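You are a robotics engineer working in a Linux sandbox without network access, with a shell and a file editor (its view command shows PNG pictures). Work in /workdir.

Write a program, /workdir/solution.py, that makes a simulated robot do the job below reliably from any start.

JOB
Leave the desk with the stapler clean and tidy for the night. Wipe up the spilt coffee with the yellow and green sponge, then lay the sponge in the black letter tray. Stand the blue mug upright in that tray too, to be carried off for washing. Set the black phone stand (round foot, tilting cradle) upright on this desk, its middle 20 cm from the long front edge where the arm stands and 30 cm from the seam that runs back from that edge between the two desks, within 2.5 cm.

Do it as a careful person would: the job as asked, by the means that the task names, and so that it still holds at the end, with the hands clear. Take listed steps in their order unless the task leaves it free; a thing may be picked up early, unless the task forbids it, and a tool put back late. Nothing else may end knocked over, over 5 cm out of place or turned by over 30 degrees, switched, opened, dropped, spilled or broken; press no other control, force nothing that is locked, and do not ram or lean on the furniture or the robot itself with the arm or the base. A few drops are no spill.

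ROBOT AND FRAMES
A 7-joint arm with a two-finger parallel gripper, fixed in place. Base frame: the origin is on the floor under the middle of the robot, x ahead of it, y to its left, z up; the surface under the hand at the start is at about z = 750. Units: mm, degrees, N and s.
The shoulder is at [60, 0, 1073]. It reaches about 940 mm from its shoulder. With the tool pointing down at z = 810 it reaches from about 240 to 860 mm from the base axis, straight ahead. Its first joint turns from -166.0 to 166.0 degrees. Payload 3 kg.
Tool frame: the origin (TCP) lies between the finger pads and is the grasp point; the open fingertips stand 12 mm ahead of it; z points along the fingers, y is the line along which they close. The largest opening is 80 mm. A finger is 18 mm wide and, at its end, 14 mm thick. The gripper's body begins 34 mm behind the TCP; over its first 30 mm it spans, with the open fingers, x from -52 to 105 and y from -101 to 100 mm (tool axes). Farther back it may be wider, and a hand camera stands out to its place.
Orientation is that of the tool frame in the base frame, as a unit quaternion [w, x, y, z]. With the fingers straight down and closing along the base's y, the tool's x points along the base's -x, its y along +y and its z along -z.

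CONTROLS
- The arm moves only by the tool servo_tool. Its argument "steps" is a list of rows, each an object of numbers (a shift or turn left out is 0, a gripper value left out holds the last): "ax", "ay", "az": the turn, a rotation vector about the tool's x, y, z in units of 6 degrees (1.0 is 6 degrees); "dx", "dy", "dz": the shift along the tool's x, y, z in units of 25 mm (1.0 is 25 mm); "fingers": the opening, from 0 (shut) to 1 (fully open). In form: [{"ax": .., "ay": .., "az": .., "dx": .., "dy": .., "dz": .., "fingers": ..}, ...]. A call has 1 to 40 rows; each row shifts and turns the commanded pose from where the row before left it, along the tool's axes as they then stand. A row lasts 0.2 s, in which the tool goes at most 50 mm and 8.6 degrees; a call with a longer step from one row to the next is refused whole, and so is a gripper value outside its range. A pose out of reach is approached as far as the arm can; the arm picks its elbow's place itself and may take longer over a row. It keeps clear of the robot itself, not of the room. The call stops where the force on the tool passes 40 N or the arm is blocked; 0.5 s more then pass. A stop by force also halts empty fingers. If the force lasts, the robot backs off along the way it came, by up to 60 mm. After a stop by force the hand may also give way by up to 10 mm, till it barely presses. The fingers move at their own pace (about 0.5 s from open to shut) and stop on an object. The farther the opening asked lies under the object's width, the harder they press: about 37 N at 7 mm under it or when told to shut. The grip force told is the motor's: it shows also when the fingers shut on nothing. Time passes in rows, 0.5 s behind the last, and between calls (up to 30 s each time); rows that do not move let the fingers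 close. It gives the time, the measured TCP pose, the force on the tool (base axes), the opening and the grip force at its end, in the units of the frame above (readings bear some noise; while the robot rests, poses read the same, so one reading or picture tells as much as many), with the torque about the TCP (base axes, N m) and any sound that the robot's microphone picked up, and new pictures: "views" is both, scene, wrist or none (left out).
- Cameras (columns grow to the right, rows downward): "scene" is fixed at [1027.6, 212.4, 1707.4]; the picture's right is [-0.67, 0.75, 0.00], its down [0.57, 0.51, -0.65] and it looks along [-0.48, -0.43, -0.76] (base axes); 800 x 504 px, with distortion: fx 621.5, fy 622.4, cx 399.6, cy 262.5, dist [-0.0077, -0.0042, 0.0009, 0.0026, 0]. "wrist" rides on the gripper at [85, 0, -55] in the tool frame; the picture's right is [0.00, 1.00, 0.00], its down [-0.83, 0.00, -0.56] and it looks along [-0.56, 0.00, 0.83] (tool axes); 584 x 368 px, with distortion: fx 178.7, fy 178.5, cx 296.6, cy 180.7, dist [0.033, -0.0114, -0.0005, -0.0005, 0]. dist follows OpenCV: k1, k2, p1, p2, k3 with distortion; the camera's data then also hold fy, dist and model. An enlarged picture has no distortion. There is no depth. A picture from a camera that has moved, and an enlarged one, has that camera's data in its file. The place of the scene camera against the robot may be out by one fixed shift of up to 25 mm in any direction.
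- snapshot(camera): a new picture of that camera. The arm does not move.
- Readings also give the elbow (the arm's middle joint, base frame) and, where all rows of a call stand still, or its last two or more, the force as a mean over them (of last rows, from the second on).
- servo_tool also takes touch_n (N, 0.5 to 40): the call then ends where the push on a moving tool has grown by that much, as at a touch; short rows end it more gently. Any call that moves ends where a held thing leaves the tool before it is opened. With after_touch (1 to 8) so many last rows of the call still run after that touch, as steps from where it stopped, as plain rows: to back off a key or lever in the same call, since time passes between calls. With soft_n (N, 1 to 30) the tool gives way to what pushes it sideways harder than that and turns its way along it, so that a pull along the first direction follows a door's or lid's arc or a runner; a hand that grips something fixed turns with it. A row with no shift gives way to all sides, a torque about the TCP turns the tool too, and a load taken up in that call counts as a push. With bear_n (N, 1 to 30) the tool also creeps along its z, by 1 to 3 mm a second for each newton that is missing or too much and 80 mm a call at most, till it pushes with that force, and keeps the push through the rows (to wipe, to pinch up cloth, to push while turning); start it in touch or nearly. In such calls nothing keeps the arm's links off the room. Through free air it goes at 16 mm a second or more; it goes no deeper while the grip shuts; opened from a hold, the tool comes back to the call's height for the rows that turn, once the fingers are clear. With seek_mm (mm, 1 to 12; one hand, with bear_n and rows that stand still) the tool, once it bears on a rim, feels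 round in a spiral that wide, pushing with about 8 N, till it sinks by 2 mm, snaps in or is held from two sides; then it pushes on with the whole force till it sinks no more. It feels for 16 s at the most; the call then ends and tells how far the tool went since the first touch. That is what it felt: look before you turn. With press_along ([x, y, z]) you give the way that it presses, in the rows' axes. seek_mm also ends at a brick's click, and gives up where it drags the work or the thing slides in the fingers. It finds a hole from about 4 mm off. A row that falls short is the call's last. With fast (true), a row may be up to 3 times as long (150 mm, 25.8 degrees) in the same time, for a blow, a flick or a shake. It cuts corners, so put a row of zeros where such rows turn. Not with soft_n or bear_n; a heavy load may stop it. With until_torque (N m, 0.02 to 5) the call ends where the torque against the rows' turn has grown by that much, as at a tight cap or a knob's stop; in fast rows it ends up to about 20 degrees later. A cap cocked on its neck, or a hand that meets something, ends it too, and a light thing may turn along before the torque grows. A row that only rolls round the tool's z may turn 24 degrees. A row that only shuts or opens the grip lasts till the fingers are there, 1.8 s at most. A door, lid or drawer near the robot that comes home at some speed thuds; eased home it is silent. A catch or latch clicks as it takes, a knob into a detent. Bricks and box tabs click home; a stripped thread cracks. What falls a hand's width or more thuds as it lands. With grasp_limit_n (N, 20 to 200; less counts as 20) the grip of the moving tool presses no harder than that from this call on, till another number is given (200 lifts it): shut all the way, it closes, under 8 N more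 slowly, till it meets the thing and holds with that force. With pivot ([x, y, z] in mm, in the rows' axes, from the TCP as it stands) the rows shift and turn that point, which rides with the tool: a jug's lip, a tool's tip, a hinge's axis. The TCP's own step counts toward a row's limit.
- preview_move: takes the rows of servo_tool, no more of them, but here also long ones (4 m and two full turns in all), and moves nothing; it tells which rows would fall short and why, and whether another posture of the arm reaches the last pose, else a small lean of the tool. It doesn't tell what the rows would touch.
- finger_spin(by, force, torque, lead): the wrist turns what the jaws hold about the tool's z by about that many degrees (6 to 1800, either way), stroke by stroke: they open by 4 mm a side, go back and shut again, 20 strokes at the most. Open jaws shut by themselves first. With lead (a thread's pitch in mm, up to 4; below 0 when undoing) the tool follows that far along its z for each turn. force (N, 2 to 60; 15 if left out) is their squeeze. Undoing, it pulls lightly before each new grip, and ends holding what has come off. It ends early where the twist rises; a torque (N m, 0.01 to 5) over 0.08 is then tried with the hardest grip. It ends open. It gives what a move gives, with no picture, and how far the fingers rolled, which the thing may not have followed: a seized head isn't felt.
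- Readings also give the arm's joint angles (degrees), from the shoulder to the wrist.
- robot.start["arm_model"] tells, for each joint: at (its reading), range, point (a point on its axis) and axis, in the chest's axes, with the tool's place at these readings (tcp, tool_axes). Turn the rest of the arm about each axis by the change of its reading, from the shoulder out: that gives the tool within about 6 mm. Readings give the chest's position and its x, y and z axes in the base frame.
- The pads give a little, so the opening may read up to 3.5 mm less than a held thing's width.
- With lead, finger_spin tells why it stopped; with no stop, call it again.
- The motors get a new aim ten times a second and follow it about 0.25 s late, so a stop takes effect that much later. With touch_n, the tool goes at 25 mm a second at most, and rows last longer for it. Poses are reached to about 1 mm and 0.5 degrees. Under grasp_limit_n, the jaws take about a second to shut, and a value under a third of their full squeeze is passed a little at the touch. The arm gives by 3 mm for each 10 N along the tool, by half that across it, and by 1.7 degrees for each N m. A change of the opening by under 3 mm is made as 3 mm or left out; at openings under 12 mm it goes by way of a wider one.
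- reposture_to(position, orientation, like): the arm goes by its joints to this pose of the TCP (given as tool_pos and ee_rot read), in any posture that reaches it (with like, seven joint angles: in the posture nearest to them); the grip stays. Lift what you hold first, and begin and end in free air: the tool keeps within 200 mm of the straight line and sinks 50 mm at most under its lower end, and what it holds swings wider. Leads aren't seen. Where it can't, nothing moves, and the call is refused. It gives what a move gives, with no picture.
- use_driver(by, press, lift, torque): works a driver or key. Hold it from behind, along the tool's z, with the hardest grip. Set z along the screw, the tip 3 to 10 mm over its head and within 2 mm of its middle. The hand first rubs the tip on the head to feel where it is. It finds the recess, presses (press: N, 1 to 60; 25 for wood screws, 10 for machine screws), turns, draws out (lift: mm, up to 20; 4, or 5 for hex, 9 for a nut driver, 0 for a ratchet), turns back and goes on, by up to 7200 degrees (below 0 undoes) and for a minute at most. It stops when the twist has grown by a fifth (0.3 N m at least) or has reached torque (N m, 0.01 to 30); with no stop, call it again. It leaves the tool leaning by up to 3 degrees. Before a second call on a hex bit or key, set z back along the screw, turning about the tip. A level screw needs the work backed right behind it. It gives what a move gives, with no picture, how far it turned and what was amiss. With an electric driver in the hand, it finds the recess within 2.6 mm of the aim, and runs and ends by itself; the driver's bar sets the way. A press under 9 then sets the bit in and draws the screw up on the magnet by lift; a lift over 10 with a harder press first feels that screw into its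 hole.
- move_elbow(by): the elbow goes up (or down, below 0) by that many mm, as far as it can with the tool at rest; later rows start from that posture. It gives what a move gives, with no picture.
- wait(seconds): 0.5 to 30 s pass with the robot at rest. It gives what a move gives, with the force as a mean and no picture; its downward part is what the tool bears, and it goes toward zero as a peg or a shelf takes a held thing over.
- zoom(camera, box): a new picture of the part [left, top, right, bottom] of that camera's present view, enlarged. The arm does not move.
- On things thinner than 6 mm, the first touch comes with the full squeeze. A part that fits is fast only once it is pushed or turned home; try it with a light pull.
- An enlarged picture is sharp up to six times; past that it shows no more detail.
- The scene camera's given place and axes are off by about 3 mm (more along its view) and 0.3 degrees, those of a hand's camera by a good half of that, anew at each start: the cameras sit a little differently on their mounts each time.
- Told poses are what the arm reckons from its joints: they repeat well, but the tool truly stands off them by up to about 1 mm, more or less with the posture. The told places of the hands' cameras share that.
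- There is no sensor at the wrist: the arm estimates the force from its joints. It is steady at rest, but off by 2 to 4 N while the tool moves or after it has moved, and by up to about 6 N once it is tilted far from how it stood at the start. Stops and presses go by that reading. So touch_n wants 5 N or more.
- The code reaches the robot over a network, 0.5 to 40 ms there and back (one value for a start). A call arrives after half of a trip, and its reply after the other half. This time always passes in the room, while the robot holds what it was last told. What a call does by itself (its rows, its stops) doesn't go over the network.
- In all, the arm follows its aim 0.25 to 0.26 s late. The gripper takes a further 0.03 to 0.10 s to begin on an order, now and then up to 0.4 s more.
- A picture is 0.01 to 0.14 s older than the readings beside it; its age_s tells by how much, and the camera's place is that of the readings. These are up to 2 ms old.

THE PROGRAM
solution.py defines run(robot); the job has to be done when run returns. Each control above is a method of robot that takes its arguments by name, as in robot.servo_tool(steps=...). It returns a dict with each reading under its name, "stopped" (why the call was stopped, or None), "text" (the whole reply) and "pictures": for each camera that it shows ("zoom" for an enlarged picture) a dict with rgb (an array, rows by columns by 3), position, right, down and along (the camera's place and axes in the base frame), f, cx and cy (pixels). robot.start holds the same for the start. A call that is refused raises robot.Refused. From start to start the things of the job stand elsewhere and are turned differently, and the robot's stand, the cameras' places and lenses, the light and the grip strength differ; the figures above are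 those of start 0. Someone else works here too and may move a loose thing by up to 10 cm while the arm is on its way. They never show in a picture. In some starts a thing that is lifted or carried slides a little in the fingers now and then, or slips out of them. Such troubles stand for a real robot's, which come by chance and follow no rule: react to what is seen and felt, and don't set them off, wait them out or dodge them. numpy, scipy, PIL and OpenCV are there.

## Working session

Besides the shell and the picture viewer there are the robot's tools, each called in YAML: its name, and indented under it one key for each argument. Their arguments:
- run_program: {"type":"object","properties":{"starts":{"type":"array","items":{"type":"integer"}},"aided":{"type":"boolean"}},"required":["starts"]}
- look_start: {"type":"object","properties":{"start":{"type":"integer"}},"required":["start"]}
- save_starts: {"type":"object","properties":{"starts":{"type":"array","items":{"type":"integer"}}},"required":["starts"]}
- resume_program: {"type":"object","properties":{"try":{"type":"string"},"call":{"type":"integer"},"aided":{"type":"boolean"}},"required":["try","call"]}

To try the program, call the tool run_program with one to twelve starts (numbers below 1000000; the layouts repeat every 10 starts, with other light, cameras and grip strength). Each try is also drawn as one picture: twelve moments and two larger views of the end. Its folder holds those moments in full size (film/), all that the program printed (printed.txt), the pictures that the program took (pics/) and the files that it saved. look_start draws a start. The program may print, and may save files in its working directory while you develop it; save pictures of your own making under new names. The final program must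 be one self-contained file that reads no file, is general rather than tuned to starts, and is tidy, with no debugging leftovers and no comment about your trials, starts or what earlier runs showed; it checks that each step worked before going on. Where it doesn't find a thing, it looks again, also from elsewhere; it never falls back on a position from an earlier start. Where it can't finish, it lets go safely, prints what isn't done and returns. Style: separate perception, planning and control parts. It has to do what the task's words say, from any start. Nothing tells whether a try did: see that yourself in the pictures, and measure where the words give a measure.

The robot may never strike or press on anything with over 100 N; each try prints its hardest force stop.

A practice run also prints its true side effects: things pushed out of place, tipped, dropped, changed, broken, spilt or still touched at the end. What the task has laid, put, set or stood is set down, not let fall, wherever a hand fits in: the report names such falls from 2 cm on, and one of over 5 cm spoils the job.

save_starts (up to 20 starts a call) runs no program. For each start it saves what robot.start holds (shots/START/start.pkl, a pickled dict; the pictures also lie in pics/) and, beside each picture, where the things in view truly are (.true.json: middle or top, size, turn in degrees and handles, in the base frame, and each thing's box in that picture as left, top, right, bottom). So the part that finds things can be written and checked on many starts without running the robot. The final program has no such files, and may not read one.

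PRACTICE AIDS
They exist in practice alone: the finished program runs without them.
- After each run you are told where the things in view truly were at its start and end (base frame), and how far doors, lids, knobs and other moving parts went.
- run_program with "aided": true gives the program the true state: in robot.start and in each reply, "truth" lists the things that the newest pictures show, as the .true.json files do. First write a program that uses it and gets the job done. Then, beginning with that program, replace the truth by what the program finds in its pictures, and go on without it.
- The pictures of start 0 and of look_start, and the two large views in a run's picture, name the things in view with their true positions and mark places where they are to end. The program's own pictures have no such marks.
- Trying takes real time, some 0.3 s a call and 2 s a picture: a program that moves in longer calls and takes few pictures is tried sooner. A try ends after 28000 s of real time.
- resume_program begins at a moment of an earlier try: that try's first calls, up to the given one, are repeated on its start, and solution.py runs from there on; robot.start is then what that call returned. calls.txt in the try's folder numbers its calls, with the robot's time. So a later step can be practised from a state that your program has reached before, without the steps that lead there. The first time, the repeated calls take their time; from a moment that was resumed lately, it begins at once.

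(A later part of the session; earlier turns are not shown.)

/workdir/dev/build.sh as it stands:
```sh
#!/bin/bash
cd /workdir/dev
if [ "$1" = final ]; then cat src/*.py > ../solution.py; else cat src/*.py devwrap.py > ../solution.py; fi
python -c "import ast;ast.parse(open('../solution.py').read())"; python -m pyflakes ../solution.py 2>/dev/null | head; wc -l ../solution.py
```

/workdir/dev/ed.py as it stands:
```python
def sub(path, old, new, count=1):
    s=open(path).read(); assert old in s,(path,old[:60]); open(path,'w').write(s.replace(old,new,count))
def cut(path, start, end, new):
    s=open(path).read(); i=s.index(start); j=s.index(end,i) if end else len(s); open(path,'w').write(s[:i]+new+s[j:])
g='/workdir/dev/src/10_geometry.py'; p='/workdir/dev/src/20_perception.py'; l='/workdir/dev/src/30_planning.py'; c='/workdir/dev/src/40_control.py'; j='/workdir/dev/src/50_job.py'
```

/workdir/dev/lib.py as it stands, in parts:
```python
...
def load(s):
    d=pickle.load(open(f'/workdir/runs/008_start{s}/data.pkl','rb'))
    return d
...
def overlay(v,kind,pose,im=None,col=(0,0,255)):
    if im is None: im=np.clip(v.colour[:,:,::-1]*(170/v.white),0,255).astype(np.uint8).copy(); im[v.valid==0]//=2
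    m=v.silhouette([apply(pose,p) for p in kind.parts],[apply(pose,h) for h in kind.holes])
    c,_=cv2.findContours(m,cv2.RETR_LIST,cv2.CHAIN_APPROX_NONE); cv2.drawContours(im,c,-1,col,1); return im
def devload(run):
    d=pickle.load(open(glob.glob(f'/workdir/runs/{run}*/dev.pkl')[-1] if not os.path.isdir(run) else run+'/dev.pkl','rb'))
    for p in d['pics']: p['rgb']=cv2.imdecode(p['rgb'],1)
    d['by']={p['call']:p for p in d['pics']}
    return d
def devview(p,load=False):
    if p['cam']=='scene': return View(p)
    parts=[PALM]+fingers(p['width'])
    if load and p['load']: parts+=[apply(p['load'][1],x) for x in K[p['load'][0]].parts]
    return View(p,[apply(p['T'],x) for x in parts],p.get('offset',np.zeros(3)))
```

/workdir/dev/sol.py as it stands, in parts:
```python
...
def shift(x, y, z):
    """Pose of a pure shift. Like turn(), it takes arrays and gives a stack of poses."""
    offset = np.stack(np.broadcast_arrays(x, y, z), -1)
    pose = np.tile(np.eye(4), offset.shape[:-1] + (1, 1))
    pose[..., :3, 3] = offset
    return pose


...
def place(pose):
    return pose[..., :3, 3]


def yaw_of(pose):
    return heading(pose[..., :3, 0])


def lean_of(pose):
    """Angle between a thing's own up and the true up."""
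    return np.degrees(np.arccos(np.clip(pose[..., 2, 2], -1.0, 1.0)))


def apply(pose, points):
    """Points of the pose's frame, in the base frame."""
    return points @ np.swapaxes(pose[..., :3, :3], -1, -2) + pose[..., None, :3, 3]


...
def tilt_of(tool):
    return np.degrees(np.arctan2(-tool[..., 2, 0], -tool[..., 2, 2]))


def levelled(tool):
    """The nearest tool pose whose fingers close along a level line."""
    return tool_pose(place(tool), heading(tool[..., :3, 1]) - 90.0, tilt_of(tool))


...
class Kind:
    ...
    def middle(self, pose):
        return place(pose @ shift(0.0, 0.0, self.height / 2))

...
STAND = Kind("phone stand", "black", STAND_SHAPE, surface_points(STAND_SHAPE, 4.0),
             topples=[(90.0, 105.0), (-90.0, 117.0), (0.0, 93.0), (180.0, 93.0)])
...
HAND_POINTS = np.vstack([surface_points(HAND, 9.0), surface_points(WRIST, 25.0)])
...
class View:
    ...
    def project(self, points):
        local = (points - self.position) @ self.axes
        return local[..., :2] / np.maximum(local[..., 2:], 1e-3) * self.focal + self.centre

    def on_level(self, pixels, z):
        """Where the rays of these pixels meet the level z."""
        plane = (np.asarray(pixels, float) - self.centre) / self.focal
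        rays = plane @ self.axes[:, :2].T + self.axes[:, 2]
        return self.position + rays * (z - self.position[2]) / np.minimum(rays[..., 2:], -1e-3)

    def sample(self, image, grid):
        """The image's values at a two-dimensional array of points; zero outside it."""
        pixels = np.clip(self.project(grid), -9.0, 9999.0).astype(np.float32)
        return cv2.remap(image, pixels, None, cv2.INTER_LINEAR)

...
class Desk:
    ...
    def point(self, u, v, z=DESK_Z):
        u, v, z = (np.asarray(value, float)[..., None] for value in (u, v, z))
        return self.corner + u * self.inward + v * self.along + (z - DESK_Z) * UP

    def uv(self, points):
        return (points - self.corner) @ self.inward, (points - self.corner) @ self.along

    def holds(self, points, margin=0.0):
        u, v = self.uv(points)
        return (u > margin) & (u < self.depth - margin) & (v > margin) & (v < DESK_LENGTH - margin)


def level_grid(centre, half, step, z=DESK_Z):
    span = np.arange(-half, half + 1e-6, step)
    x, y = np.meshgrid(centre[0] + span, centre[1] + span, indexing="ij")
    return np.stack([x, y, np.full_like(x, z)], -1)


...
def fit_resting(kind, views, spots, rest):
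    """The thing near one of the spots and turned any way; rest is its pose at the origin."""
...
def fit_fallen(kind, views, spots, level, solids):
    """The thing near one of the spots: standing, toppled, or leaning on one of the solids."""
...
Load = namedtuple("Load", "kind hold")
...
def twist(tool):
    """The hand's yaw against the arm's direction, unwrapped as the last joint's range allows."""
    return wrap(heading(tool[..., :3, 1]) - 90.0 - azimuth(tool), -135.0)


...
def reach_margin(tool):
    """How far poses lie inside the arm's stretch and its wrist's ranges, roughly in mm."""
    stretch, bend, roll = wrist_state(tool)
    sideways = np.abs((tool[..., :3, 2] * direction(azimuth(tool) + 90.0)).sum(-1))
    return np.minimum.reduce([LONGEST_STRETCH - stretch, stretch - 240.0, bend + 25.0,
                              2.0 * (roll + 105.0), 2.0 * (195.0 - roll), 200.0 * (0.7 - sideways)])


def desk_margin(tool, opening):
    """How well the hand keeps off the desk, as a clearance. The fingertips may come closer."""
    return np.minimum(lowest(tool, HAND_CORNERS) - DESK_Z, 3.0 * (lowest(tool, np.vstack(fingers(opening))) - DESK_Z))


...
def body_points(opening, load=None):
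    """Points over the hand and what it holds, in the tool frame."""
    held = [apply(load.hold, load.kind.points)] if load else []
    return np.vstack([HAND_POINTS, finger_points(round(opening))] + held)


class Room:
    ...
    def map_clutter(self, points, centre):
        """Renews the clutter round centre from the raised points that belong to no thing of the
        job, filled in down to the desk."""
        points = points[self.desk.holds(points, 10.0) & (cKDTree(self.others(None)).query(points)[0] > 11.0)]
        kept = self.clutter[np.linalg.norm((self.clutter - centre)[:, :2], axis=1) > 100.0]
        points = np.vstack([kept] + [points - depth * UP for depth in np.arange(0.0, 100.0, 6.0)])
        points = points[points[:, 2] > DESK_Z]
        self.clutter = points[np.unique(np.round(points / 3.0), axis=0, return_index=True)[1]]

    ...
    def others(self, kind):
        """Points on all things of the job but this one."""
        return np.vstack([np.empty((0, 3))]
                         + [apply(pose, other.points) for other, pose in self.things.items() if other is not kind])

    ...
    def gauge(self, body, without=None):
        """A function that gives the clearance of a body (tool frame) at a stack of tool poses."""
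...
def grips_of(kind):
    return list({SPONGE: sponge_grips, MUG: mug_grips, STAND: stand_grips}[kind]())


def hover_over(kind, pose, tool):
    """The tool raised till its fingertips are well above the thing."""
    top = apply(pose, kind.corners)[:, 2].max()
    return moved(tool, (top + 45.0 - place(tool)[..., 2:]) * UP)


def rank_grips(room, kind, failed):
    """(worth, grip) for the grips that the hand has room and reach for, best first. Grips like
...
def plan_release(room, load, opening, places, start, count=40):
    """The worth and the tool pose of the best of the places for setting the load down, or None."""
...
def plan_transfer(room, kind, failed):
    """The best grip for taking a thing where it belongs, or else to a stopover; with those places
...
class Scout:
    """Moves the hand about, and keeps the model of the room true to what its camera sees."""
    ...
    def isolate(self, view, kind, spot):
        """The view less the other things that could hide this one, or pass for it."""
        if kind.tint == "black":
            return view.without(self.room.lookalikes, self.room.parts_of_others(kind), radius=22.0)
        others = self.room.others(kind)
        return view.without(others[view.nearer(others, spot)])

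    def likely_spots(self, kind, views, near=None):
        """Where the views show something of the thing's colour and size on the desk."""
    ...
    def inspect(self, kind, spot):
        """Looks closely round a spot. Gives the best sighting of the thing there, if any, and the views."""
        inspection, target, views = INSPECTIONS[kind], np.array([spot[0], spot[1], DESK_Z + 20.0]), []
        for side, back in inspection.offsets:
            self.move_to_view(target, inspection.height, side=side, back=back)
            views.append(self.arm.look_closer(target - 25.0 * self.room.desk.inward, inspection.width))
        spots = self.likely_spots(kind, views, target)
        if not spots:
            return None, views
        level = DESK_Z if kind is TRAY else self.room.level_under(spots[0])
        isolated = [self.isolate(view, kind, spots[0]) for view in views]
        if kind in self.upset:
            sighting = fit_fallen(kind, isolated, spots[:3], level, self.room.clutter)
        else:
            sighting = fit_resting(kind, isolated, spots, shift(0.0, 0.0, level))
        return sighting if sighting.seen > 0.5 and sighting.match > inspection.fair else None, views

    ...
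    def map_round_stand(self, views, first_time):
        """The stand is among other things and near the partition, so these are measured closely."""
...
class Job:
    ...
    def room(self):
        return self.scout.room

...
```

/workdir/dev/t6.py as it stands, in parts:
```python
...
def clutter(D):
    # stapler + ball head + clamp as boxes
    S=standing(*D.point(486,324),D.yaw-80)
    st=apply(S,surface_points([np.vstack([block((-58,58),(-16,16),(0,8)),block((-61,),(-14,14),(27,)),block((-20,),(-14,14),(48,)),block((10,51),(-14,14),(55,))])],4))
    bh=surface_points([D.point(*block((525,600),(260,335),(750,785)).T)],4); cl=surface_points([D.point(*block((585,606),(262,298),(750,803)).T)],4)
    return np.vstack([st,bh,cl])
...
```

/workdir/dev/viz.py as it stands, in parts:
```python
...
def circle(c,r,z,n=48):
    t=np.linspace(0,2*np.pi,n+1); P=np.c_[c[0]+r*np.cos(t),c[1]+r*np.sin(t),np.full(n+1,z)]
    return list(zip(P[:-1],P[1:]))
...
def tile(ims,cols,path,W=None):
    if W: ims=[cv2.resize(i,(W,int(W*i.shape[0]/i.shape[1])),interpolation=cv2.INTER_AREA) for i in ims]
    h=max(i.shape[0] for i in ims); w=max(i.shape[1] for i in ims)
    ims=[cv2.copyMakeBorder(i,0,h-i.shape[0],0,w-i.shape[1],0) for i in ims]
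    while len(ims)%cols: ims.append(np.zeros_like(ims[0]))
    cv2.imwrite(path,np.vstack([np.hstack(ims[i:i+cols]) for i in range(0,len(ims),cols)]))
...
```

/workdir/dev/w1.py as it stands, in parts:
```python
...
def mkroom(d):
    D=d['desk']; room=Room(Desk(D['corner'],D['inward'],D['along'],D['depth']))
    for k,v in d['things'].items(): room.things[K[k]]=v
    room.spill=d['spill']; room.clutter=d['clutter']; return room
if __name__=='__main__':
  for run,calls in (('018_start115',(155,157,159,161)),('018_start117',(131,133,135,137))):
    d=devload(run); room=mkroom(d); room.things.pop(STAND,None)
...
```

View /workdir/dev/t7.png

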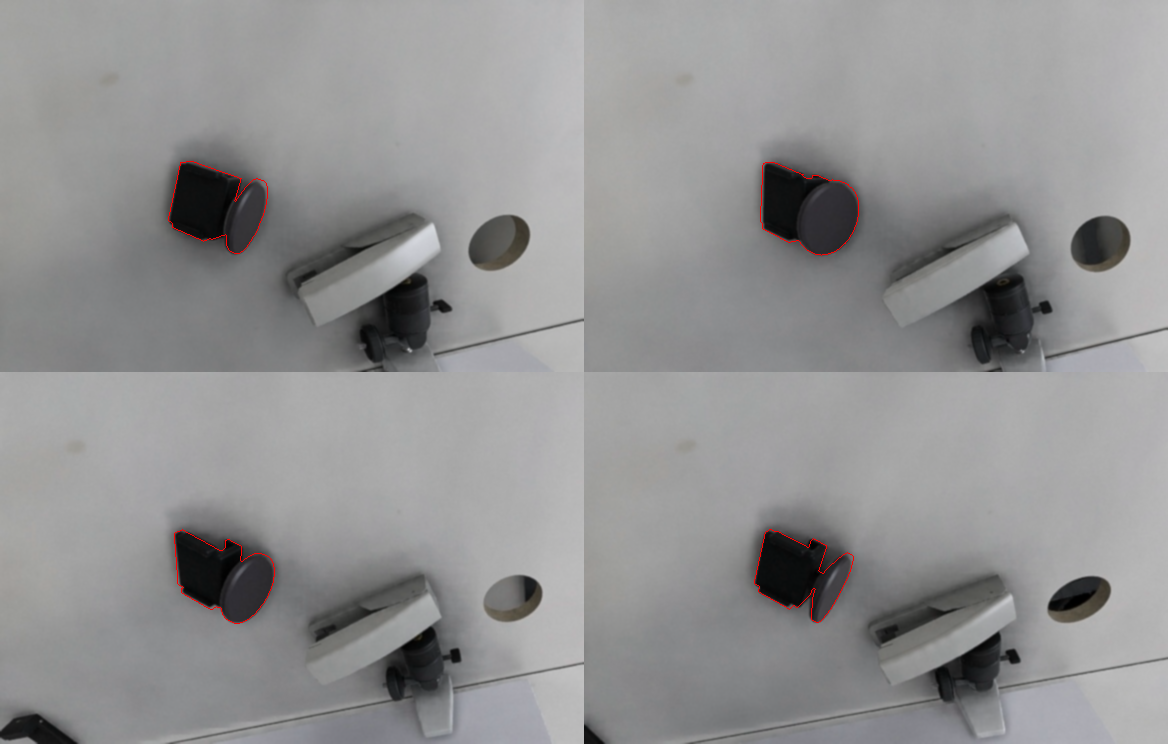

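View /workdir/dev/t5.png

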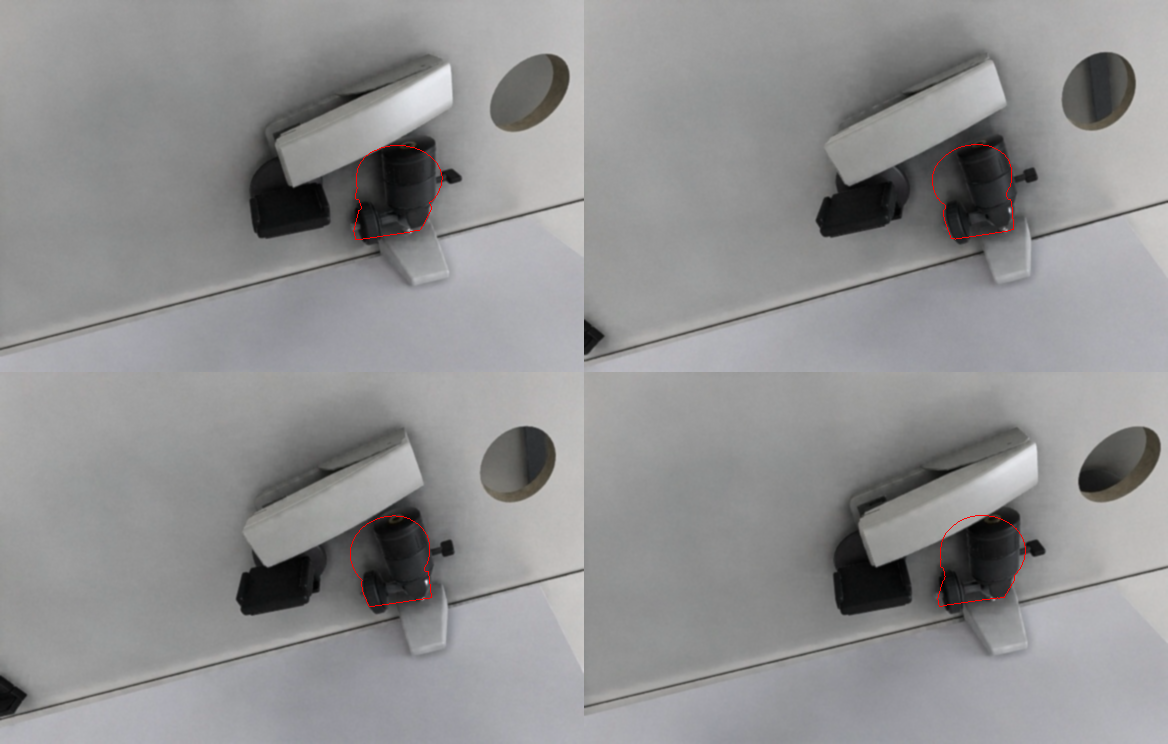

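```bash
cd /workdir/dev; cat > w2.py <<'EOF'
from w1 import *
d=devload('018_start117'); room=mkroom(d)
v=devview(d['by'][131]); sc=v.size[0]/584
P=v.on_level(np.array([109,79])*sc,750); print(P,room.desk.uv(P),'spill',room.desk.uv(room.spill.mean(0)),cKDTree(room.spill).query(P)[0])
ims=[]
for run in ('018_start117','018_start115','018_start112','018_start110'):
    e=devload(run); r=mkroom(e); Q=r.desk.point(*room.desk.uv(P)); n=0
    for p in e['pics']:
        if p['cam']=='scene': continue
        w=devview(p); px=w.project(Q[None])[0]
        if (px>20).all() and (px<w.size-20).all() and w.focal[0]/np.linalg.norm(Q-w.position)>0.5 and w.valid[int(px[1]),int(px[0])]:
            g=level_grid(Q,60,0.5); im=np.dstack([w.sample(w.colour[...,c].astype(np.float32),g) for c in (2,1,0)])*170/w.white
            im=np.clip((im-150)*3+150,0,255).astype(np.uint8).copy(); cv2.putText(im,run[-3:]+':%d'%p['call'],(5,20),0,0.6,(0,0,255),2); ims.append(im); n+=1
            if n>=3: break
viz.tile(ims,6,'t.png',W=200)
EOF
python w2.py; grep -n "coffee_left\|find_spill" ../runs/018_start117/log.txt
```

```text
[370.53 548.97 750.  ] (np.float64(299.9648194261287), np.float64(467.58389640539457)) spill (np.float64(281.54493061277583), np.float64(517.4884329321878)) 15.659081175865115
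29:[ 27  32.0]   find_spill (array([421.3, 529.3, 750. ]), 3620) 0.2s
33:[ 32  43.3]   find_spill (array([420.4, 530.5, 750. ]), 3772) 0.1s
105:[ 72 123.8]   coffee_left 0.015 0.99 0.0s
406:[375 598.4]   coffee_left 0.012 1.00 0.0s
```

View /workdir/dev/t.png

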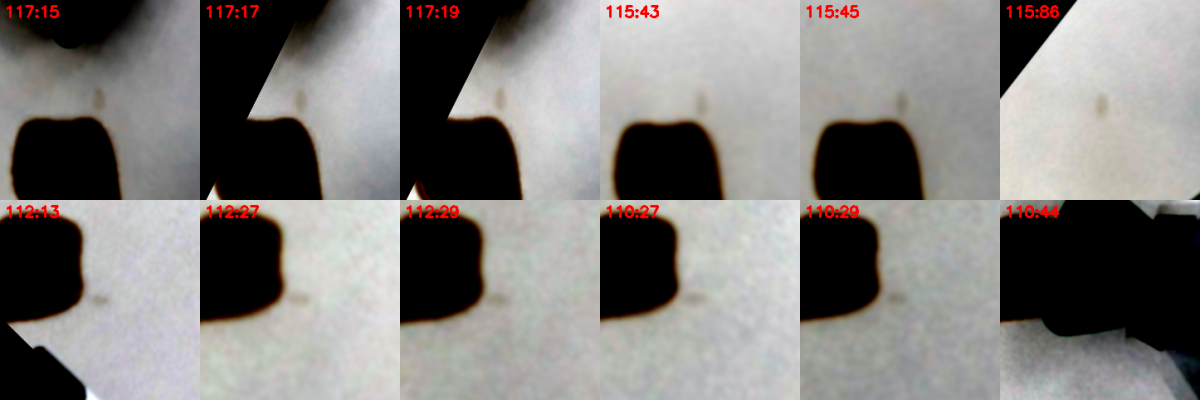

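```bash
cd /workdir/dev; grep -n "fit_standing phone" ../runs/018_start115/log.txt | head -4;  grep -n "fit_standing phone" ../runs/018_start117/log.txt | head -4; cat > w3.py <<'EOF'
from w1 import *
for run,first,calls in (('018_start115',int(sys.argv[1]),(155,157,159,161)),('018_start117',int(sys.argv[2]),(131,133,135,137))):
    d=devload(run); room=mkroom(d); room.things.pop(STAND,None); room.clutter=np.empty((0,3))
    sc=Scout(None); sc.room=room
    views=[devview(d['by'][c]) for c in range(first-6,first+1,2)]
    tr=[t for t in d['by'][first]['truth'] if t['name']=='phone stand'][0]
    target=np.array(tr['centre'],float)
    spots=sc.likely_spots(STAND,views,target)
    s=fit_resting(STAND,[sc.isolate(v,STAND,spots[0]) for v in views],spots,shift(0,0,750.)); print('first',place(s.pose),tr['centre'],s.match)
    room.things[STAND]=s.pose; sc.map_round_stand(views,True); print('lookalikes',np.round(np.array(room.desk.uv(room.lookalikes)).T).tolist(),len(room.clutter))
    views=[devview(d['by'][c]) for c in calls]
    tr=[t for t in d['by'][calls[0]]['truth'] if t['name'].startswith('phone stand')]
    print([(t['name'],t.get('centre'),t.get('yaw'),t.get('tilt')) for t in tr])
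    target=np.array(tr[0]['centre'],float)+[15,-10,0]
    spots=sc.likely_spots(STAND,views,target); print(np.round(spots[:4]).tolist())
    iso=[sc.isolate(v,STAND,spots[0]) for v in views]
    t=time.time(); s=fit_fallen(STAND,iso,spots[:3],750,room.clutter); print(time.time()-t)
    print(STAND.middle(s.pose),place(s.pose),yaw_of(s.pose),lean_of(s.pose),s.match,s.seen)
    viz.tile([overlay(v,STAND,s.pose) for v in iso],2,'t%s.png'%run[-1],W=584)
    room.things[STAND]=s.pose; sc.map_round_stand(views,False)
    pickle.dump(room.clutter,open('room%s.pkl'%run[-1],'wb')); pickle.dump(s.pose,open('pose%s.pkl'%run[-1],'wb'))
    t=time.time(); print('grips',len(list(rank_grips(room,STAND,[]))))
    plan=plan_transfer(room,STAND,[]); print('transfer',time.time()-t, plan and (plan[0][2:],plan[2],len(plan[1].poses)))
    if plan:
        T=levelled(s.pose@plan[0].tool); print(place(T),twist(T),tilt_of(T))
        r=plan_release(room,Load(STAND,plan[0].hold),plan[0].opening,plan[1],T); print(r[0],place(r[1]),twist(r[1]),tilt_of(r[1]),lean_of(r[1]@plan[0].hold))
EOF

```

```text
24:[ 25  34.4]   fit_standing phone stand (693.1 792.2 750.0 y103 l0) m0.63 s1.00 g0.07 3.7s
29:[ 33  47.5]   fit_standing phone stand (322.7 827.6 750.0 y180 l0) m0.91 s1.00 g0.19 3.5s
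34:[ 41  58.1]   fit_standing phone stand (322.6 828.2 750.0 y-180 l0) m0.91 s1.00 g0.19 3.8s
193:[140 269.3]   fit_standing phone stand (322.4 828.0 750.0 y-179 l0) m0.91 s1.00 g0.19 3.7s
26:[ 27  32.0]   fit_standing phone stand (289.9 802.9 750.0 y11 l0) m0.90 s1.00 g0.04 4.1s
171:[115 208.3]   fit_standing phone stand (290.3 803.4 750.0 y11 l0) m0.89 s1.00 g0.04 3.3s
204:[137 241.1]   fit_standing phone stand (327.2 657.0 750.0 y98 l0) m0.78 s1.00 g0.06 3.5s
209:[145 252.2]   fit_standing phone stand (331.1 654.9 750.0 y106 l0) m0.80 s1.00 g0.06 3.1s
```

```bash
cd /workdir/dev; python w3.py 140 115
```

```text
first [322.23 828.07 750.  ] [321.0, 828.0, 760.0] 0.9127517839498869
lookalikes [[566.0, 306.0], [542.0, 296.0], [560.0, 286.0], [548.0, 316.0], [522.0, 294.0], [586.0, 305.0], [542.0, 276.0], [528.0, 314.0]] 9640
[('phone stand', [329.0, 772.0, 765.0], 175.0, 10), ('phone stand cradle', [331.0, 772.0, 792.0], None, None)]
[[341.0, 788.0, 758.0], [321.0, 790.0, 758.0], [361.0, 790.0, 758.0], [339.0, 768.0, 758.0]]
12.15894103050232
[332.3  778.47 783.66] [332.19 775.74 752.53] 173.53822669281485 5.024874630747535 0.9267398382560056 0.4993103152419893
grips 781
transfer 5.761545896530151 ((np.float64(72.0), 0.0, 9.0, np.float64(18.68)), True, 36)
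[327.59 768.26 810.43] -21.16738280509371 26.051739653619478
46.83317037430828 [243.53 439.78 807.  ] -67.3480777349485 29.999999999999996 0.0
first [290.58 803.62 750.  ] [291.0, 804.0, 760.0] 0.8917151195563446
lookalikes [[552.0, 297.0], [570.0, 307.0], [534.0, 287.0], [570.0, 287.0], [534.0, 307.0], [552.0, 277.0], [552.0, 317.0], [588.0, 297.0]] 7402
[('phone stand', [308.0, 667.0, 773.0], 60.0, 117), ('phone stand cradle', [329.0, 652.0, 765.0], None, None)]
[[332.0, 650.0, 758.0], [328.0, 670.0, 758.0], [312.0, 658.0, 758.0], [348.0, 662.0, 758.0]]
11.271451473236084
[323.45 654.75 763.47] [300.05 669.84 777.66] 57.18749999999998 117.0 0.8617973700636632 1.0
grips 0
transfer 0.14213299751281738 None
```

```bash
cd /workdir/dev; cat > w4.py <<'EOF'
from w1 import *
d=devload('018_start117'); room=mkroom(d); room.clutter=pickle.load(open('room7.pkl','rb')); pose=room.things[STAND]=pickle.load(open('pose7.pkl','rb'))
grips=grips_of(STAND); print(len(grips))
exact=pose@np.array([g.tool for g in grips]); tools=levelled(exact); askew=np.degrees(np.arcsin(np.abs(exact[:,2,1]).clip(0,1)))
reach=np.minimum(reach_margin(tools),reach_margin(hover_over(STAND,pose,tools)))
own=cKDTree(STAND.points)
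for i in np.flatnonzero((askew<20)&(np.abs(tilt_of(tools))<30)):
    g=grips[i]; print(g.opening,place(g.tool),'tw%.0f t%.0f z%.1f'%(twist(tools[i]),tilt_of(tools[i]),tools[i][2,3]),'reach %.0f'%reach[i],'clear %.0f'%room.gauge(body_points(g.opening),STAND)(tools[i]),'desk %.0f'%desk_margin(tools[i],g.opening),'own %.0f'%own.query(apply(g.tool,HAND_POINTS))[0].min())
near=room.clutter[np.linalg.norm((room.clutter-STAND.middle(pose))[:,:2],axis=1)<60]; print(len(near), near[:,2].max() if len(near) else '')
EOF
python w4.py | awk 'NR%3==1' | head -50; python w4.py | tail -1
```

```text
5240
74.0 [ 0. 11. 46.] tw81 t-23 z766.6 reach 63 clear 1 desk 5 own 2
74.0 [ 0.  2. 46.] tw80 t-17 z758.6 reach 73 clear 1 desk -17 own 1
74.0 [ 0. -1. 46.] tw80 t-11 z755.9 reach 70 clear 1 desk -23 own 1
74.0 [ 0. 14. 46.] tw81 t-11 z769.2 reach 70 clear 0 desk 17 own 4
74.0 [ 0. 11. 46.] tw81 t-5 z766.6 reach 68 clear 1 desk 11 own 4
74.0 [ 0.  2. 46.] tw80 t1 z758.6 reach 66 clear 1 desk -11 own 2
74.0 [ 0. -1. 46.] tw80 t7 z755.9 reach 64 clear 1 desk -22 own 2
74.0 [ 0. 14. 46.] tw81 t7 z769.2 reach 65 clear 1 desk 19 own 14
74.0 [ 0. 11. 46.] tw81 t13 z766.6 reach 64 clear 1 desk 8 own 15
74.0 [ 0.  2. 46.] tw80 t19 z758.6 reach 63 clear 1 desk -18 own 11
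74.0 [ 0. -1. 46.] tw80 t25 z755.9 reach 57 clear 1 desk -27 own 12
74.0 [ 0. 14. 46.] tw81 t25 z769.2 reach 57 clear 0 desk 13 own 27
74.0 [ 0. 11. 46.] tw-99 t-25 z766.6 reach 28 clear 1 desk 5 own 27
74.0 [ 0.  2. 46.] tw-100 t-19 z758.6 reach 23 clear 1 desk -18 own 18
74.0 [ 0. -1. 46.] tw-100 t-13 z755.9 reach 19 clear 0 desk -24 own 13
74.0 [ 0. 14. 46.] tw-99 t-13 z769.2 reach 20 clear 0 desk 16 own 20
74.0 [ 0. 11. 46.] tw-99 t-7 z766.6 reach 16 clear 1 desk 11 own 15
74.0 [ 0.  2. 46.] tw-100 t-1 z758.6 reach 11 clear 1 desk -11 own 6
74.0 [ 0. -1. 46.] tw-100 t5 z755.9 reach 6 clear 0 desk -21 own 1
74.0 [ 0. 14. 46.] tw-99 t5 z769.2 reach 7 clear 1 desk 19 own 9
74.0 [ 0. 11. 46.] tw-99 t11 z766.6 reach 2 clear 0 desk 9 own 3
74.0 [ 0.  2. 46.] tw-100 t17 z758.6 reach -3 clear 1 desk -17 own 1
74.0 [ 0. -1. 46.] tw-100 t23 z755.9 reach -7 clear 0 desk -27 own 1
74.0 [ 0. 14. 46.] tw-99 t23 z769.2 reach -6 clear 0 desk 13 own 1
27 776.0
```

```bash
cd /workdir/dev; cat >> w4.py <<'EOF'
print(np.round(near).tolist())
views=[devview(d['by'][c]) for c in (131,133,135,137)]+[devview(d['by'][c]) for c in (109,115)]
ims=[]
for v in views:
    im=overlay(v,STAND,pose)
    for x,y in v.project(room.clutter[::3]): cv2.circle(im,(int(x),int(y)),1,(0,200,0),-1)
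    ims.append(im)
viz.tile(ims,3,'t.png',W=584)
EOF
python w4.py | tail -1
```

```text
[[299.0, 702.0, 756.0], [299.0, 702.0, 762.0], [300.0, 705.0, 752.0], [300.0, 704.0, 756.0], [300.0, 705.0, 758.0], [300.0, 704.0, 762.0], [300.0, 705.0, 764.0], [302.0, 704.0, 752.0], [302.0, 704.0, 758.0], [302.0, 704.0, 764.0], [302.0, 707.0, 752.0], [302.0, 707.0, 758.0], [302.0, 707.0, 764.0], [351.0, 681.0, 752.0], [351.0, 681.0, 758.0], [351.0, 681.0, 764.0], [351.0, 681.0, 770.0], [351.0, 681.0, 776.0], [353.0, 680.0, 752.0], [353.0, 680.0, 758.0], [353.0, 680.0, 764.0], [353.0, 680.0, 770.0], [353.0, 680.0, 776.0], [356.0, 678.0, 756.0], [356.0, 678.0, 762.0], [356.0, 678.0, 768.0], [356.0, 678.0, 774.0]]
```

View /workdir/dev/t.png

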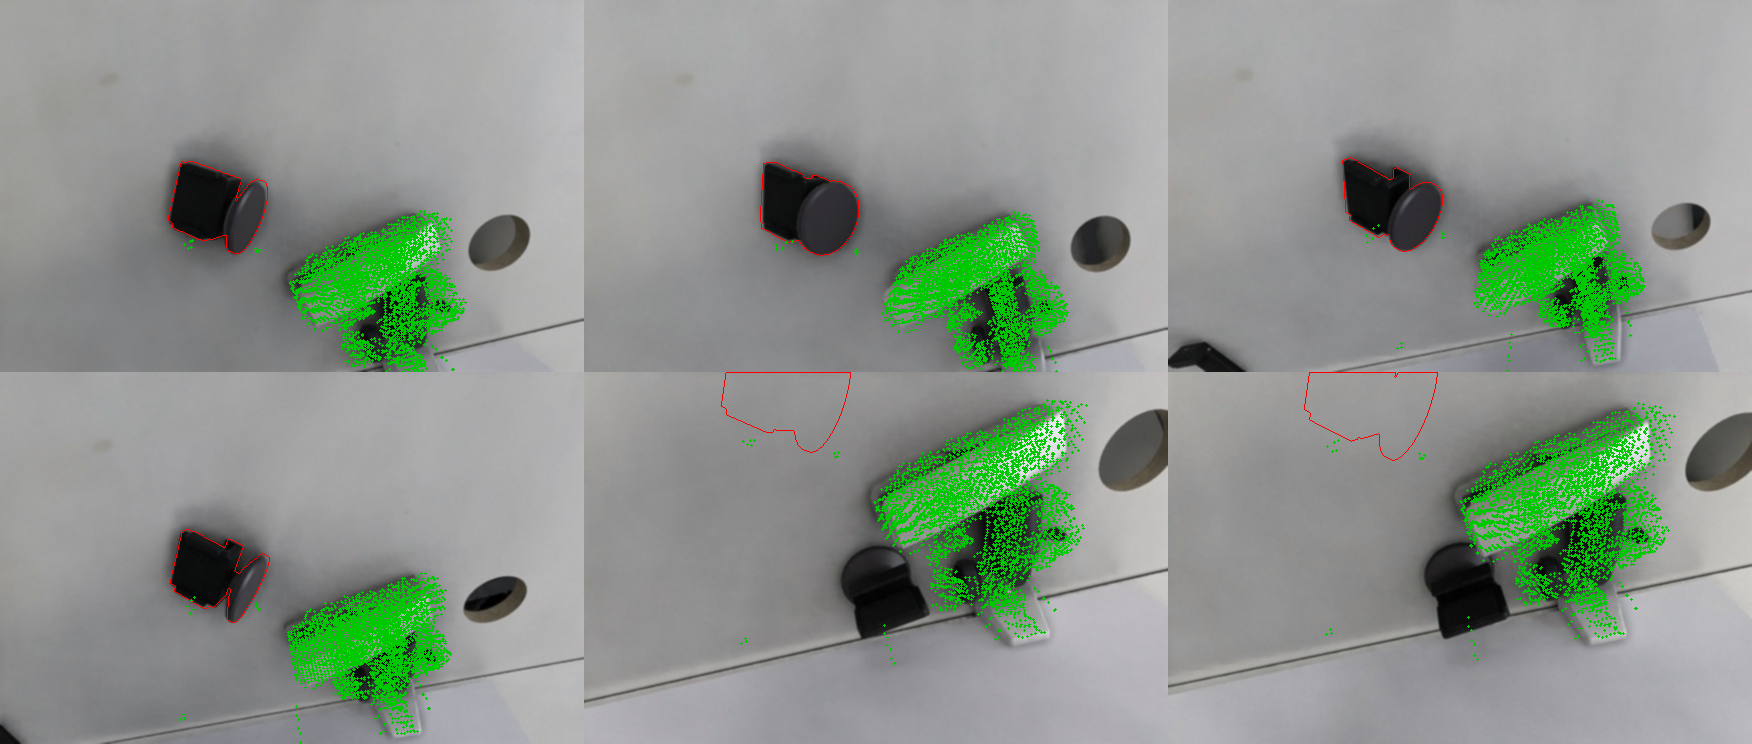

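```bash
cd /workdir/dev; python - <<'EOF'
from ed import *
sub(l,'''        """Renews the clutter round centre from the raised points that belong to no thing of the
        job, filled in down to the desk."""
        points = points[self.desk.holds(points, 10.0) & (cKDTree(self.others(None)).query(points)[0] > 11.0)]
''','''        """Renews the clutter round centre from the raised points that belong to no thing of the
        job and are no mere specks, filled in down to the desk."""
        points = points[self.desk.holds(points, 10.0) & (cKDTree(self.others(None)).query(points)[0] > 11.0)]
        points = points[cKDTree(points).query_ball_point(points, 10.0, return_length=True) >= 20]
''')
sub(j,"sighting.seen > 0.5 and sighting.match > inspection.fair","sighting.seen > 0.35 and sighting.match > inspection.fair")
EOF
python w3.py 140 115; python w4.py >/dev/null
```

```text
first [322.23 828.07 750.  ] [321.0, 828.0, 760.0] 0.9127517839498869
lookalikes [[566.0, 306.0], [542.0, 296.0], [560.0, 286.0], [548.0, 316.0], [522.0, 294.0], [586.0, 305.0], [542.0, 276.0], [528.0, 314.0]] 9567
[('phone stand', [329.0, 772.0, 765.0], 175.0, 10), ('phone stand cradle', [331.0, 772.0, 792.0], None, None)]
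[[341.0, 788.0, 758.0], [321.0, 790.0, 758.0], [361.0, 790.0, 758.0], [339.0, 768.0, 758.0]]
12.114292860031128
[332.3  778.47 783.66] [332.19 775.74 752.53] 173.53822669281485 5.024874630747535 0.9267398382560056 0.4993103152419893
grips 781
transfer 5.5842368602752686 ((np.float64(72.0), 0.0, 9.0, np.float64(18.68)), True, 36)
[327.59 768.26 810.43] -21.16738280509371 26.051739653619478
46.83317037430828 [243.53 439.78 807.  ] -67.3480777349485 29.999999999999996 0.0
first [290.58 803.62 750.  ] [291.0, 804.0, 760.0] 0.8917151195563446
lookalikes [[552.0, 297.0], [570.0, 307.0], [534.0, 287.0], [570.0, 287.0], [534.0, 307.0], [552.0, 277.0], [552.0, 317.0], [588.0, 297.0]] 7275
[('phone stand', [308.0, 667.0, 773.0], 60.0, 117), ('phone stand cradle', [329.0, 652.0, 765.0], None, None)]
[[332.0, 650.0, 758.0], [328.0, 670.0, 758.0], [312.0, 658.0, 758.0], [348.0, 662.0, 758.0]]
11.107177019119263
[323.45 654.75 763.47] [300.05 669.84 777.66] 57.18749999999998 117.0 0.8617973700636632 1.0
grips 31
transfer 2.1599667072296143 ((74.0, 0.0, 50.0, 23.0), False, 15228)
[339.83 644.19 769.25] 80.66759614012881 18.999999999999996
31.483783606245375 [306.1  415.   809.51] 0.6679893195143052 -74.00000000000003 23.999999999999975
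```

View /workdir/dev/t.png

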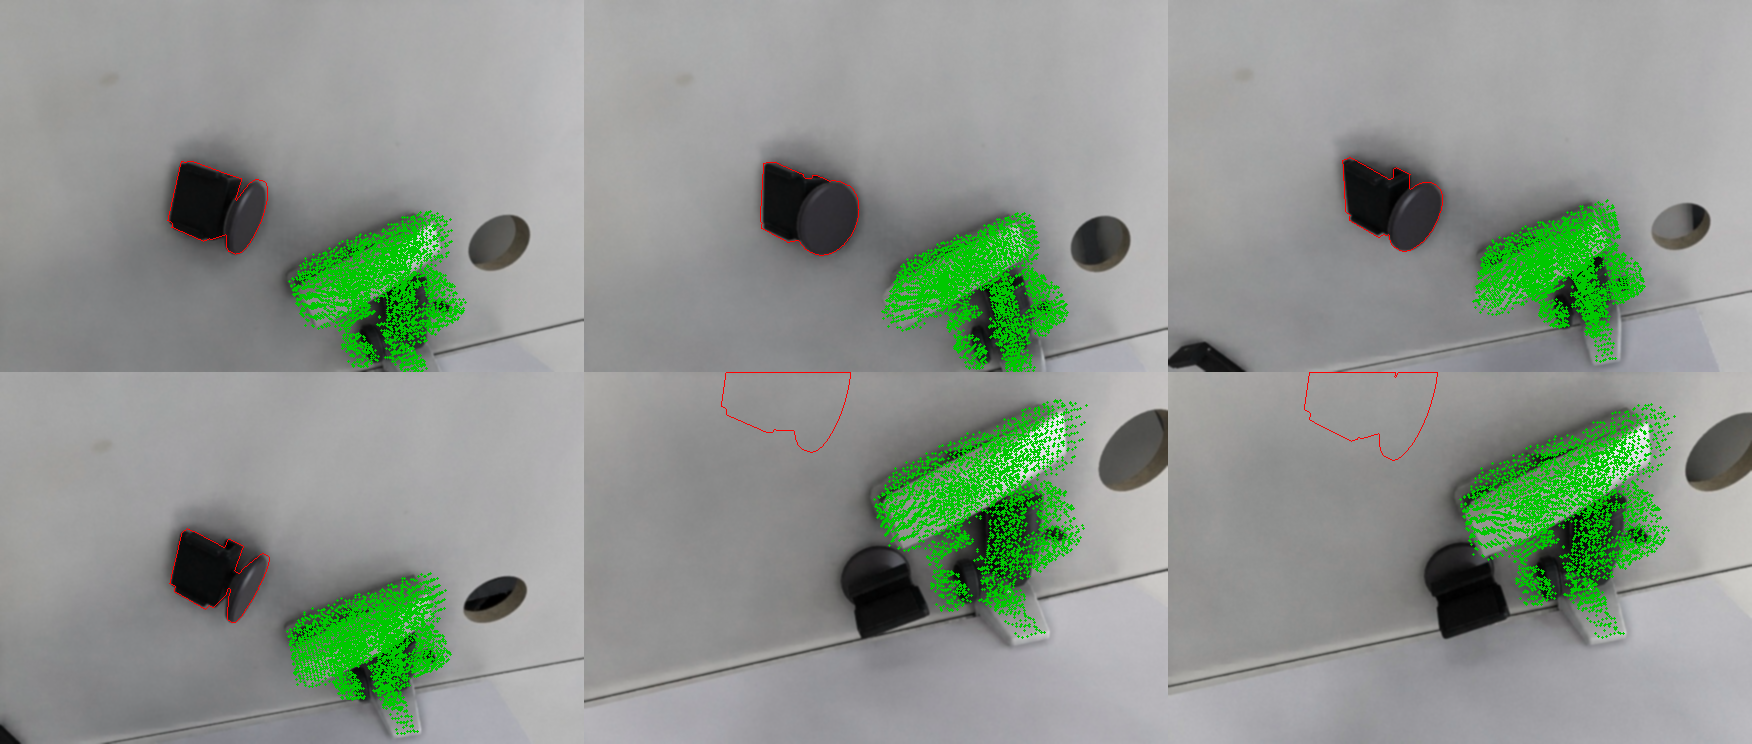

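```bash
cd /workdir/dev; ./build.sh
```

```text
1848 ../solution.py
```

run_program:
  starts: [111,114,115,116,117]
  aided: true

```text
start 111: the program ran to its end; ended at 290 s after 167 calls; force stops 0; side effects: none; picture: runs/020_start111/film.png
truly, at the start (base frame, mm): sponge middle [307.0, 377.0, 766.0]; letter tray top [782.0, 436.0, 754.0], turned 105.0 degrees; mug middle [473.0, 735.0, 797.0], turned -83.0 degrees; phone stand middle [259.0, 863.0, 760.0], turned 117.0 degrees; front right desk top [450.0, 590.0, 750.0], turned 0.0 degrees; stapler arm middle [176.0, 786.0, 792.0], turned to 0.0 degrees (shut 0.0, open 7.0); staple magazine middle [173.0, 786.0, 771.0], turned to -0.0 degrees (shut 0.0, open 6.0); stapler middle [174.0, 786.0, 763.0], turned 10.0 degrees; camera ball head middle [139.0, 843.0, 767.0], turned 0.0 degrees; ball head thumb screw middle [110.0, 846.0, 768.0], turned to 0.0 degrees (shut 0.0, open 180.0); ball head camera plate middle [158.0, 867.0, 767.0], turned to -0.0 degrees (shut 0.0, open 120.0); phone stand cradle middle [256.0, 859.0, 787.0], turned to 0.0 degrees (shut 0.0, open 50.0)
truly, at the end (base frame, mm): sponge middle [753.0, 426.0, 770.0]; letter tray top [782.0, 436.0, 754.0], turned 105.0 degrees; mug middle [675.0, 439.0, 801.0], turned -78.0 degrees; phone stand middle [150.0, 497.0, 760.0], turned 140.0 degrees; front right desk top [450.0, 590.0, 750.0], turned 0.0 degrees; phone stand cradle middle [149.0, 492.0, 787.0], turned to 0.0 degrees (shut 0.0, open 50.0)
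truly, parts that move: stapler arm turns from 0 (shut) to 7 (open) degrees: 0 at the start, 0 to 0 on the way, 0 at the end; staple magazine turns from 0 (shut) to 6 (open) degrees: -0 at the start, -0 to -0 on the way, -0 at the end; ball head thumb screw turns from 0 (shut) to 180 (open) degrees: 0 at the start, 0 to 0 on the way, 0 at the end; ball head camera plate turns from 0 (shut) to 120 (open) degrees: -0 at the start, -0 to -0 on the way, -0 at the end; phone stand cradle turns from 0 (shut) to 50 (open) degrees: 0 at the start, 0 to 0 on the way, 0 at the end; clamp jaw slides from 0 (shut) to 32 (open) mm: -0 at the start, -0 to -0 on the way, -0 at the end; front right office chair backrest turns from 0 (shut) to 2 (open) degrees: -0 at the start, -0 to -0 on the way, -0 at the end; front right office chair seat turns from 0 (shut) to 12 (open) degrees: -0 at the start, -0 to -0 on the way, -0 at the end
The desk is clean and tidy.

start 114: the program ran to its end; ended at 316 s after 187 calls; force stops 0; side effects: none; picture: runs/020_start114/film.png
truly, at the start (base frame, mm): sponge middle [353.0, -289.0, 766.0]; letter tray top [504.0, -770.0, 754.0], turned 85.0 degrees; mug middle [553.0, -523.0, 797.0], turned 36.0 degrees; phone stand middle [764.0, -214.0, 760.0], turned -155.0 degrees; front right desk top [490.0, -450.0, 750.0], turned -90.0 degrees
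truly, at the end (base frame, mm): sponge middle [507.0, -718.0, 770.0]; letter tray top [504.0, -770.0, 754.0], turned 85.0 degrees; mug middle [423.0, -740.0, 801.0], turned -50.0 degrees; phone stand middle [398.0, -152.0, 760.0], turned -130.0 degrees; front right desk top [490.0, -450.0, 750.0], turned -90.0 degrees; phone stand cradle middle [402.0, -154.0, 787.0], turned to 0.1 degrees (shut 0.0, open 50.0)
truly, parts that move: stapler arm turns from 0 (shut) to 7 (open) degrees: 0 at the start, 0 to 0 on the way, 0 at the end; staple magazine turns from 0 (shut) to 6 (open) degrees: -0 at the start, -0 to -0 on the way, -0 at the end; phone stand cradle turns from 0 (shut) to 50 (open) degrees: 0 at the start, 0 to 0.1 on the way, 0.1 at the end; clamp jaw slides from 0 (shut) to 32 (open) mm: -0 at the start, -0 to -0 on the way, -0 at the end; ball head camera plate turns from 0 (shut) to 120 (open) degrees: -0 at the start, -0 to -0 on the way, -0 at the end; ball head thumb screw turns from 0 (shut) to 180 (open) degrees: 0 at the start, 0 to 0 on the way, 0 at the end; front right office chair backrest turns from 0 (shut) to 2 (open) degrees: -0 at the start, -0 to -0 on the way, -0 at the end; front right office chair seat turns from 0 (shut) to 12 (open) degrees: -0 at the start, -0 to -0 on the way, -0 at the end
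Setback in trying to put the mug in the tray: the mug may have been moved.
The desk is clean and tidy.

start 115: the program ran to its end; ended at 360 s after 204 calls; force stops 0; side effects: none; picture: runs/020_start115/film.png
truly, at the start (base frame, mm): sponge middle [479.0, 297.0, 766.0]; letter tray top [827.0, 420.0, 754.0], turned 35.0 degrees; mug middle [483.0, 725.0, 797.0], turned -54.0 degrees; phone stand middle [321.0, 828.0, 760.0], turned 180.0 degrees; front right desk top [550.0, 540.0, 750.0], turned 0.0 degrees; front right office chair backrest middle [553.0, 75.0, 623.0], turned to -0.0 degrees (shut 0.0, open 2.0)
truly, at the end (base frame, mm): sponge middle [808.0, 407.0, 770.0]; letter tray top [827.0, 420.0, 754.0], turned 35.0 degrees; mug middle [765.0, 477.0, 801.0], turned 3.0 degrees; phone stand middle [248.0, 446.0, 760.0], turned -144.0 degrees; front right desk top [550.0, 540.0, 750.0], turned 0.0 degrees; phone stand cradle middle [252.0, 444.0, 787.0], turned to 0.0 degrees (shut 0.0, open 50.0)
truly, parts that move: front right office chair backrest turns from 0 (shut) to 2 (open) degrees: -0 at the start, -0 to -0 on the way, -0 at the end; stapler arm turns from 0 (shut) to 7 (open) degrees: 0 at the start, 0 to 0 on the way, 0 at the end; phone stand cradle turns from 0 (shut) to 50 (open) degrees: 0 at the start, 0 to 0 on the way, 0 at the end; staple magazine turns from 0 (shut) to 6 (open) degrees: -0 at the start, -0 to -0 on the way, -0 at the end; clamp jaw slides from 0 (shut) to 32 (open) mm: -0 at the start, -0 to -0 on the way, -0 at the end; ball head camera plate turns from 0 (shut) to 120 (open) degrees: -0 at the start, -0 to -0 on the way, -0 at the end; ball head thumb screw turns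 from 0 (shut) to 180 (open) degrees: 0 at the start, 0 to 0 on the way, 0 at the end; front right office chair seat turns from 0 (shut) to 12 (open) degrees: -0 at the start, -0 to -0 on the way, -0 at the end
Setback in trying to put the mug in the tray: the mug may have been moved.
The desk is clean and tidy.

start 116: the program ran to its end; ended at 309 s after 169 calls; force stops 0; side effects: none; picture: runs/020_start116/film.png
truly, at the start (base frame, mm): sponge middle [202.0, 611.0, 766.0]; letter tray top [737.0, 490.0, 754.0], turned 103.0 degrees; mug middle [388.0, 786.0, 797.0], turned 70.0 degrees; phone stand middle [210.0, 865.0, 761.0], turned 15.0 degrees; front right desk top [450.0, 590.0, 750.0], turned 0.0 degrees; front right office chair backrest middle [453.0, 125.0, 623.0], turned to -0.0 degrees (shut 0.0, open 2.0)
truly, at the end (base frame, mm): sponge middle [710.0, 484.0, 770.0]; letter tray top [737.0, 490.0, 754.0], turned 103.0 degrees; mug middle [645.0, 522.0, 801.0], turned 45.0 degrees; phone stand middle [143.0, 500.0, 760.0], turned 120.0 degrees; front right desk top [450.0, 590.0, 750.0], turned 0.0 degrees; phone stand cradle middle [141.0, 496.0, 787.0], turned to 0.0 degrees (shut 0.0, open 50.0)
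truly, parts that move: front right office chair backrest turns from 0 (shut) to 2 (open) degrees: -0 at the start, -0 to -0 on the way, -0 at the end; stapler arm turns from 0 (shut) to 7 (open) degrees: 0 at the start, 0 to 0 on the way, 0 at the end; staple magazine turns from 0 (shut) to 6 (open) degrees: -0 at the start, -0 to -0 on the way, -0 at the end; phone stand cradle turns from 0 (shut) to 50 (open) degrees: -0 at the start, -0 to -0 on the way, 0 at the end; ball head thumb screw turns from 0 (shut) to 180 (open) degrees: 0 at the start, 0 to 0 on the way, 0 at the end; ball head camera plate turns from 0 (shut) to 120 (open) degrees: 0 at the start, 0 to 0 on the way, 0 at the end; clamp jaw slides from 0 (shut) to 32 (open) mm: -0 at the start, -0 to -0 on the way, -0 at the end; front right office chair seat turns from 0 (shut) to 12 (open) degrees: -0 at the start, -0 to -0 on the way, -0 at the end
The desk is clean and tidy.

start 117: the program ran to its end; ended at 290 s after 164 calls; force stops 0; side effects: none; picture: runs/020_start117/film.png
truly, at the start (base frame, mm): sponge middle [277.0, 520.0, 766.0]; letter tray top [764.0, 513.0, 754.0], turned -127.0 degrees; mug middle [427.0, 695.0, 797.0], turned 26.0 degrees; phone stand middle [291.0, 804.0, 760.0], turned 9.0 degrees; front right desk top [500.0, 540.0, 750.0], turned 0.0 degrees; stapler arm middle [226.0, 736.0, 792.0], turned to 0.0 degrees (shut 0.0, open 7.0); staple magazine middle [223.0, 736.0, 771.0], turned to -0.0 degrees (shut 0.0, open 6.0); stapler middle [224.0, 736.0, 763.0], turned 10.0 degrees
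truly, at the end (base frame, mm): sponge middle [672.0, 564.0, 770.0]; letter tray top [764.0, 513.0, 754.0], turned -127.0 degrees; mug middle [739.0, 480.0, 801.0], turned -5.0 degrees; phone stand middle [203.0, 451.0, 760.0], turned 47.0 degrees; front right desk top [500.0, 540.0, 750.0], turned 0.0 degrees; phone stand cradle middle [198.0, 452.0, 787.0], turned to 0.0 degrees (shut 0.0, open 50.0)
truly, parts that move: stapler arm turns from 0 (shut) to 7 (open) degrees: 0 at the start, 0 to 0 on the way, 0 at the end; staple magazine turns from 0 (shut) to 6 (open) degrees: -0 at the start, -0 to -0 on the way, -0 at the end; phone stand cradle turns from 0 (shut) to 50 (open) degrees: 0 at the start, 0 to 0 on the way, 0 at the end; ball head camera plate turns from 0 (shut) to 120 (open) degrees: -0 at the start, -0 to -0 on the way, -0 at the end; clamp jaw slides from 0 (shut) to 32 (open) mm: -0 at the start, -0 to -0 on the way, -0 at the end; ball head thumb screw turns from 0 (shut) to 180 (open) degrees: 0 at the start, 0 to 0 on the way, 0 at the end; front right office chair seat turns from 0 (shut) to 12 (open) degrees: -0 at the start, -0 to -0 on the way, -0 at the end
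The desk is clean and tidy.
```

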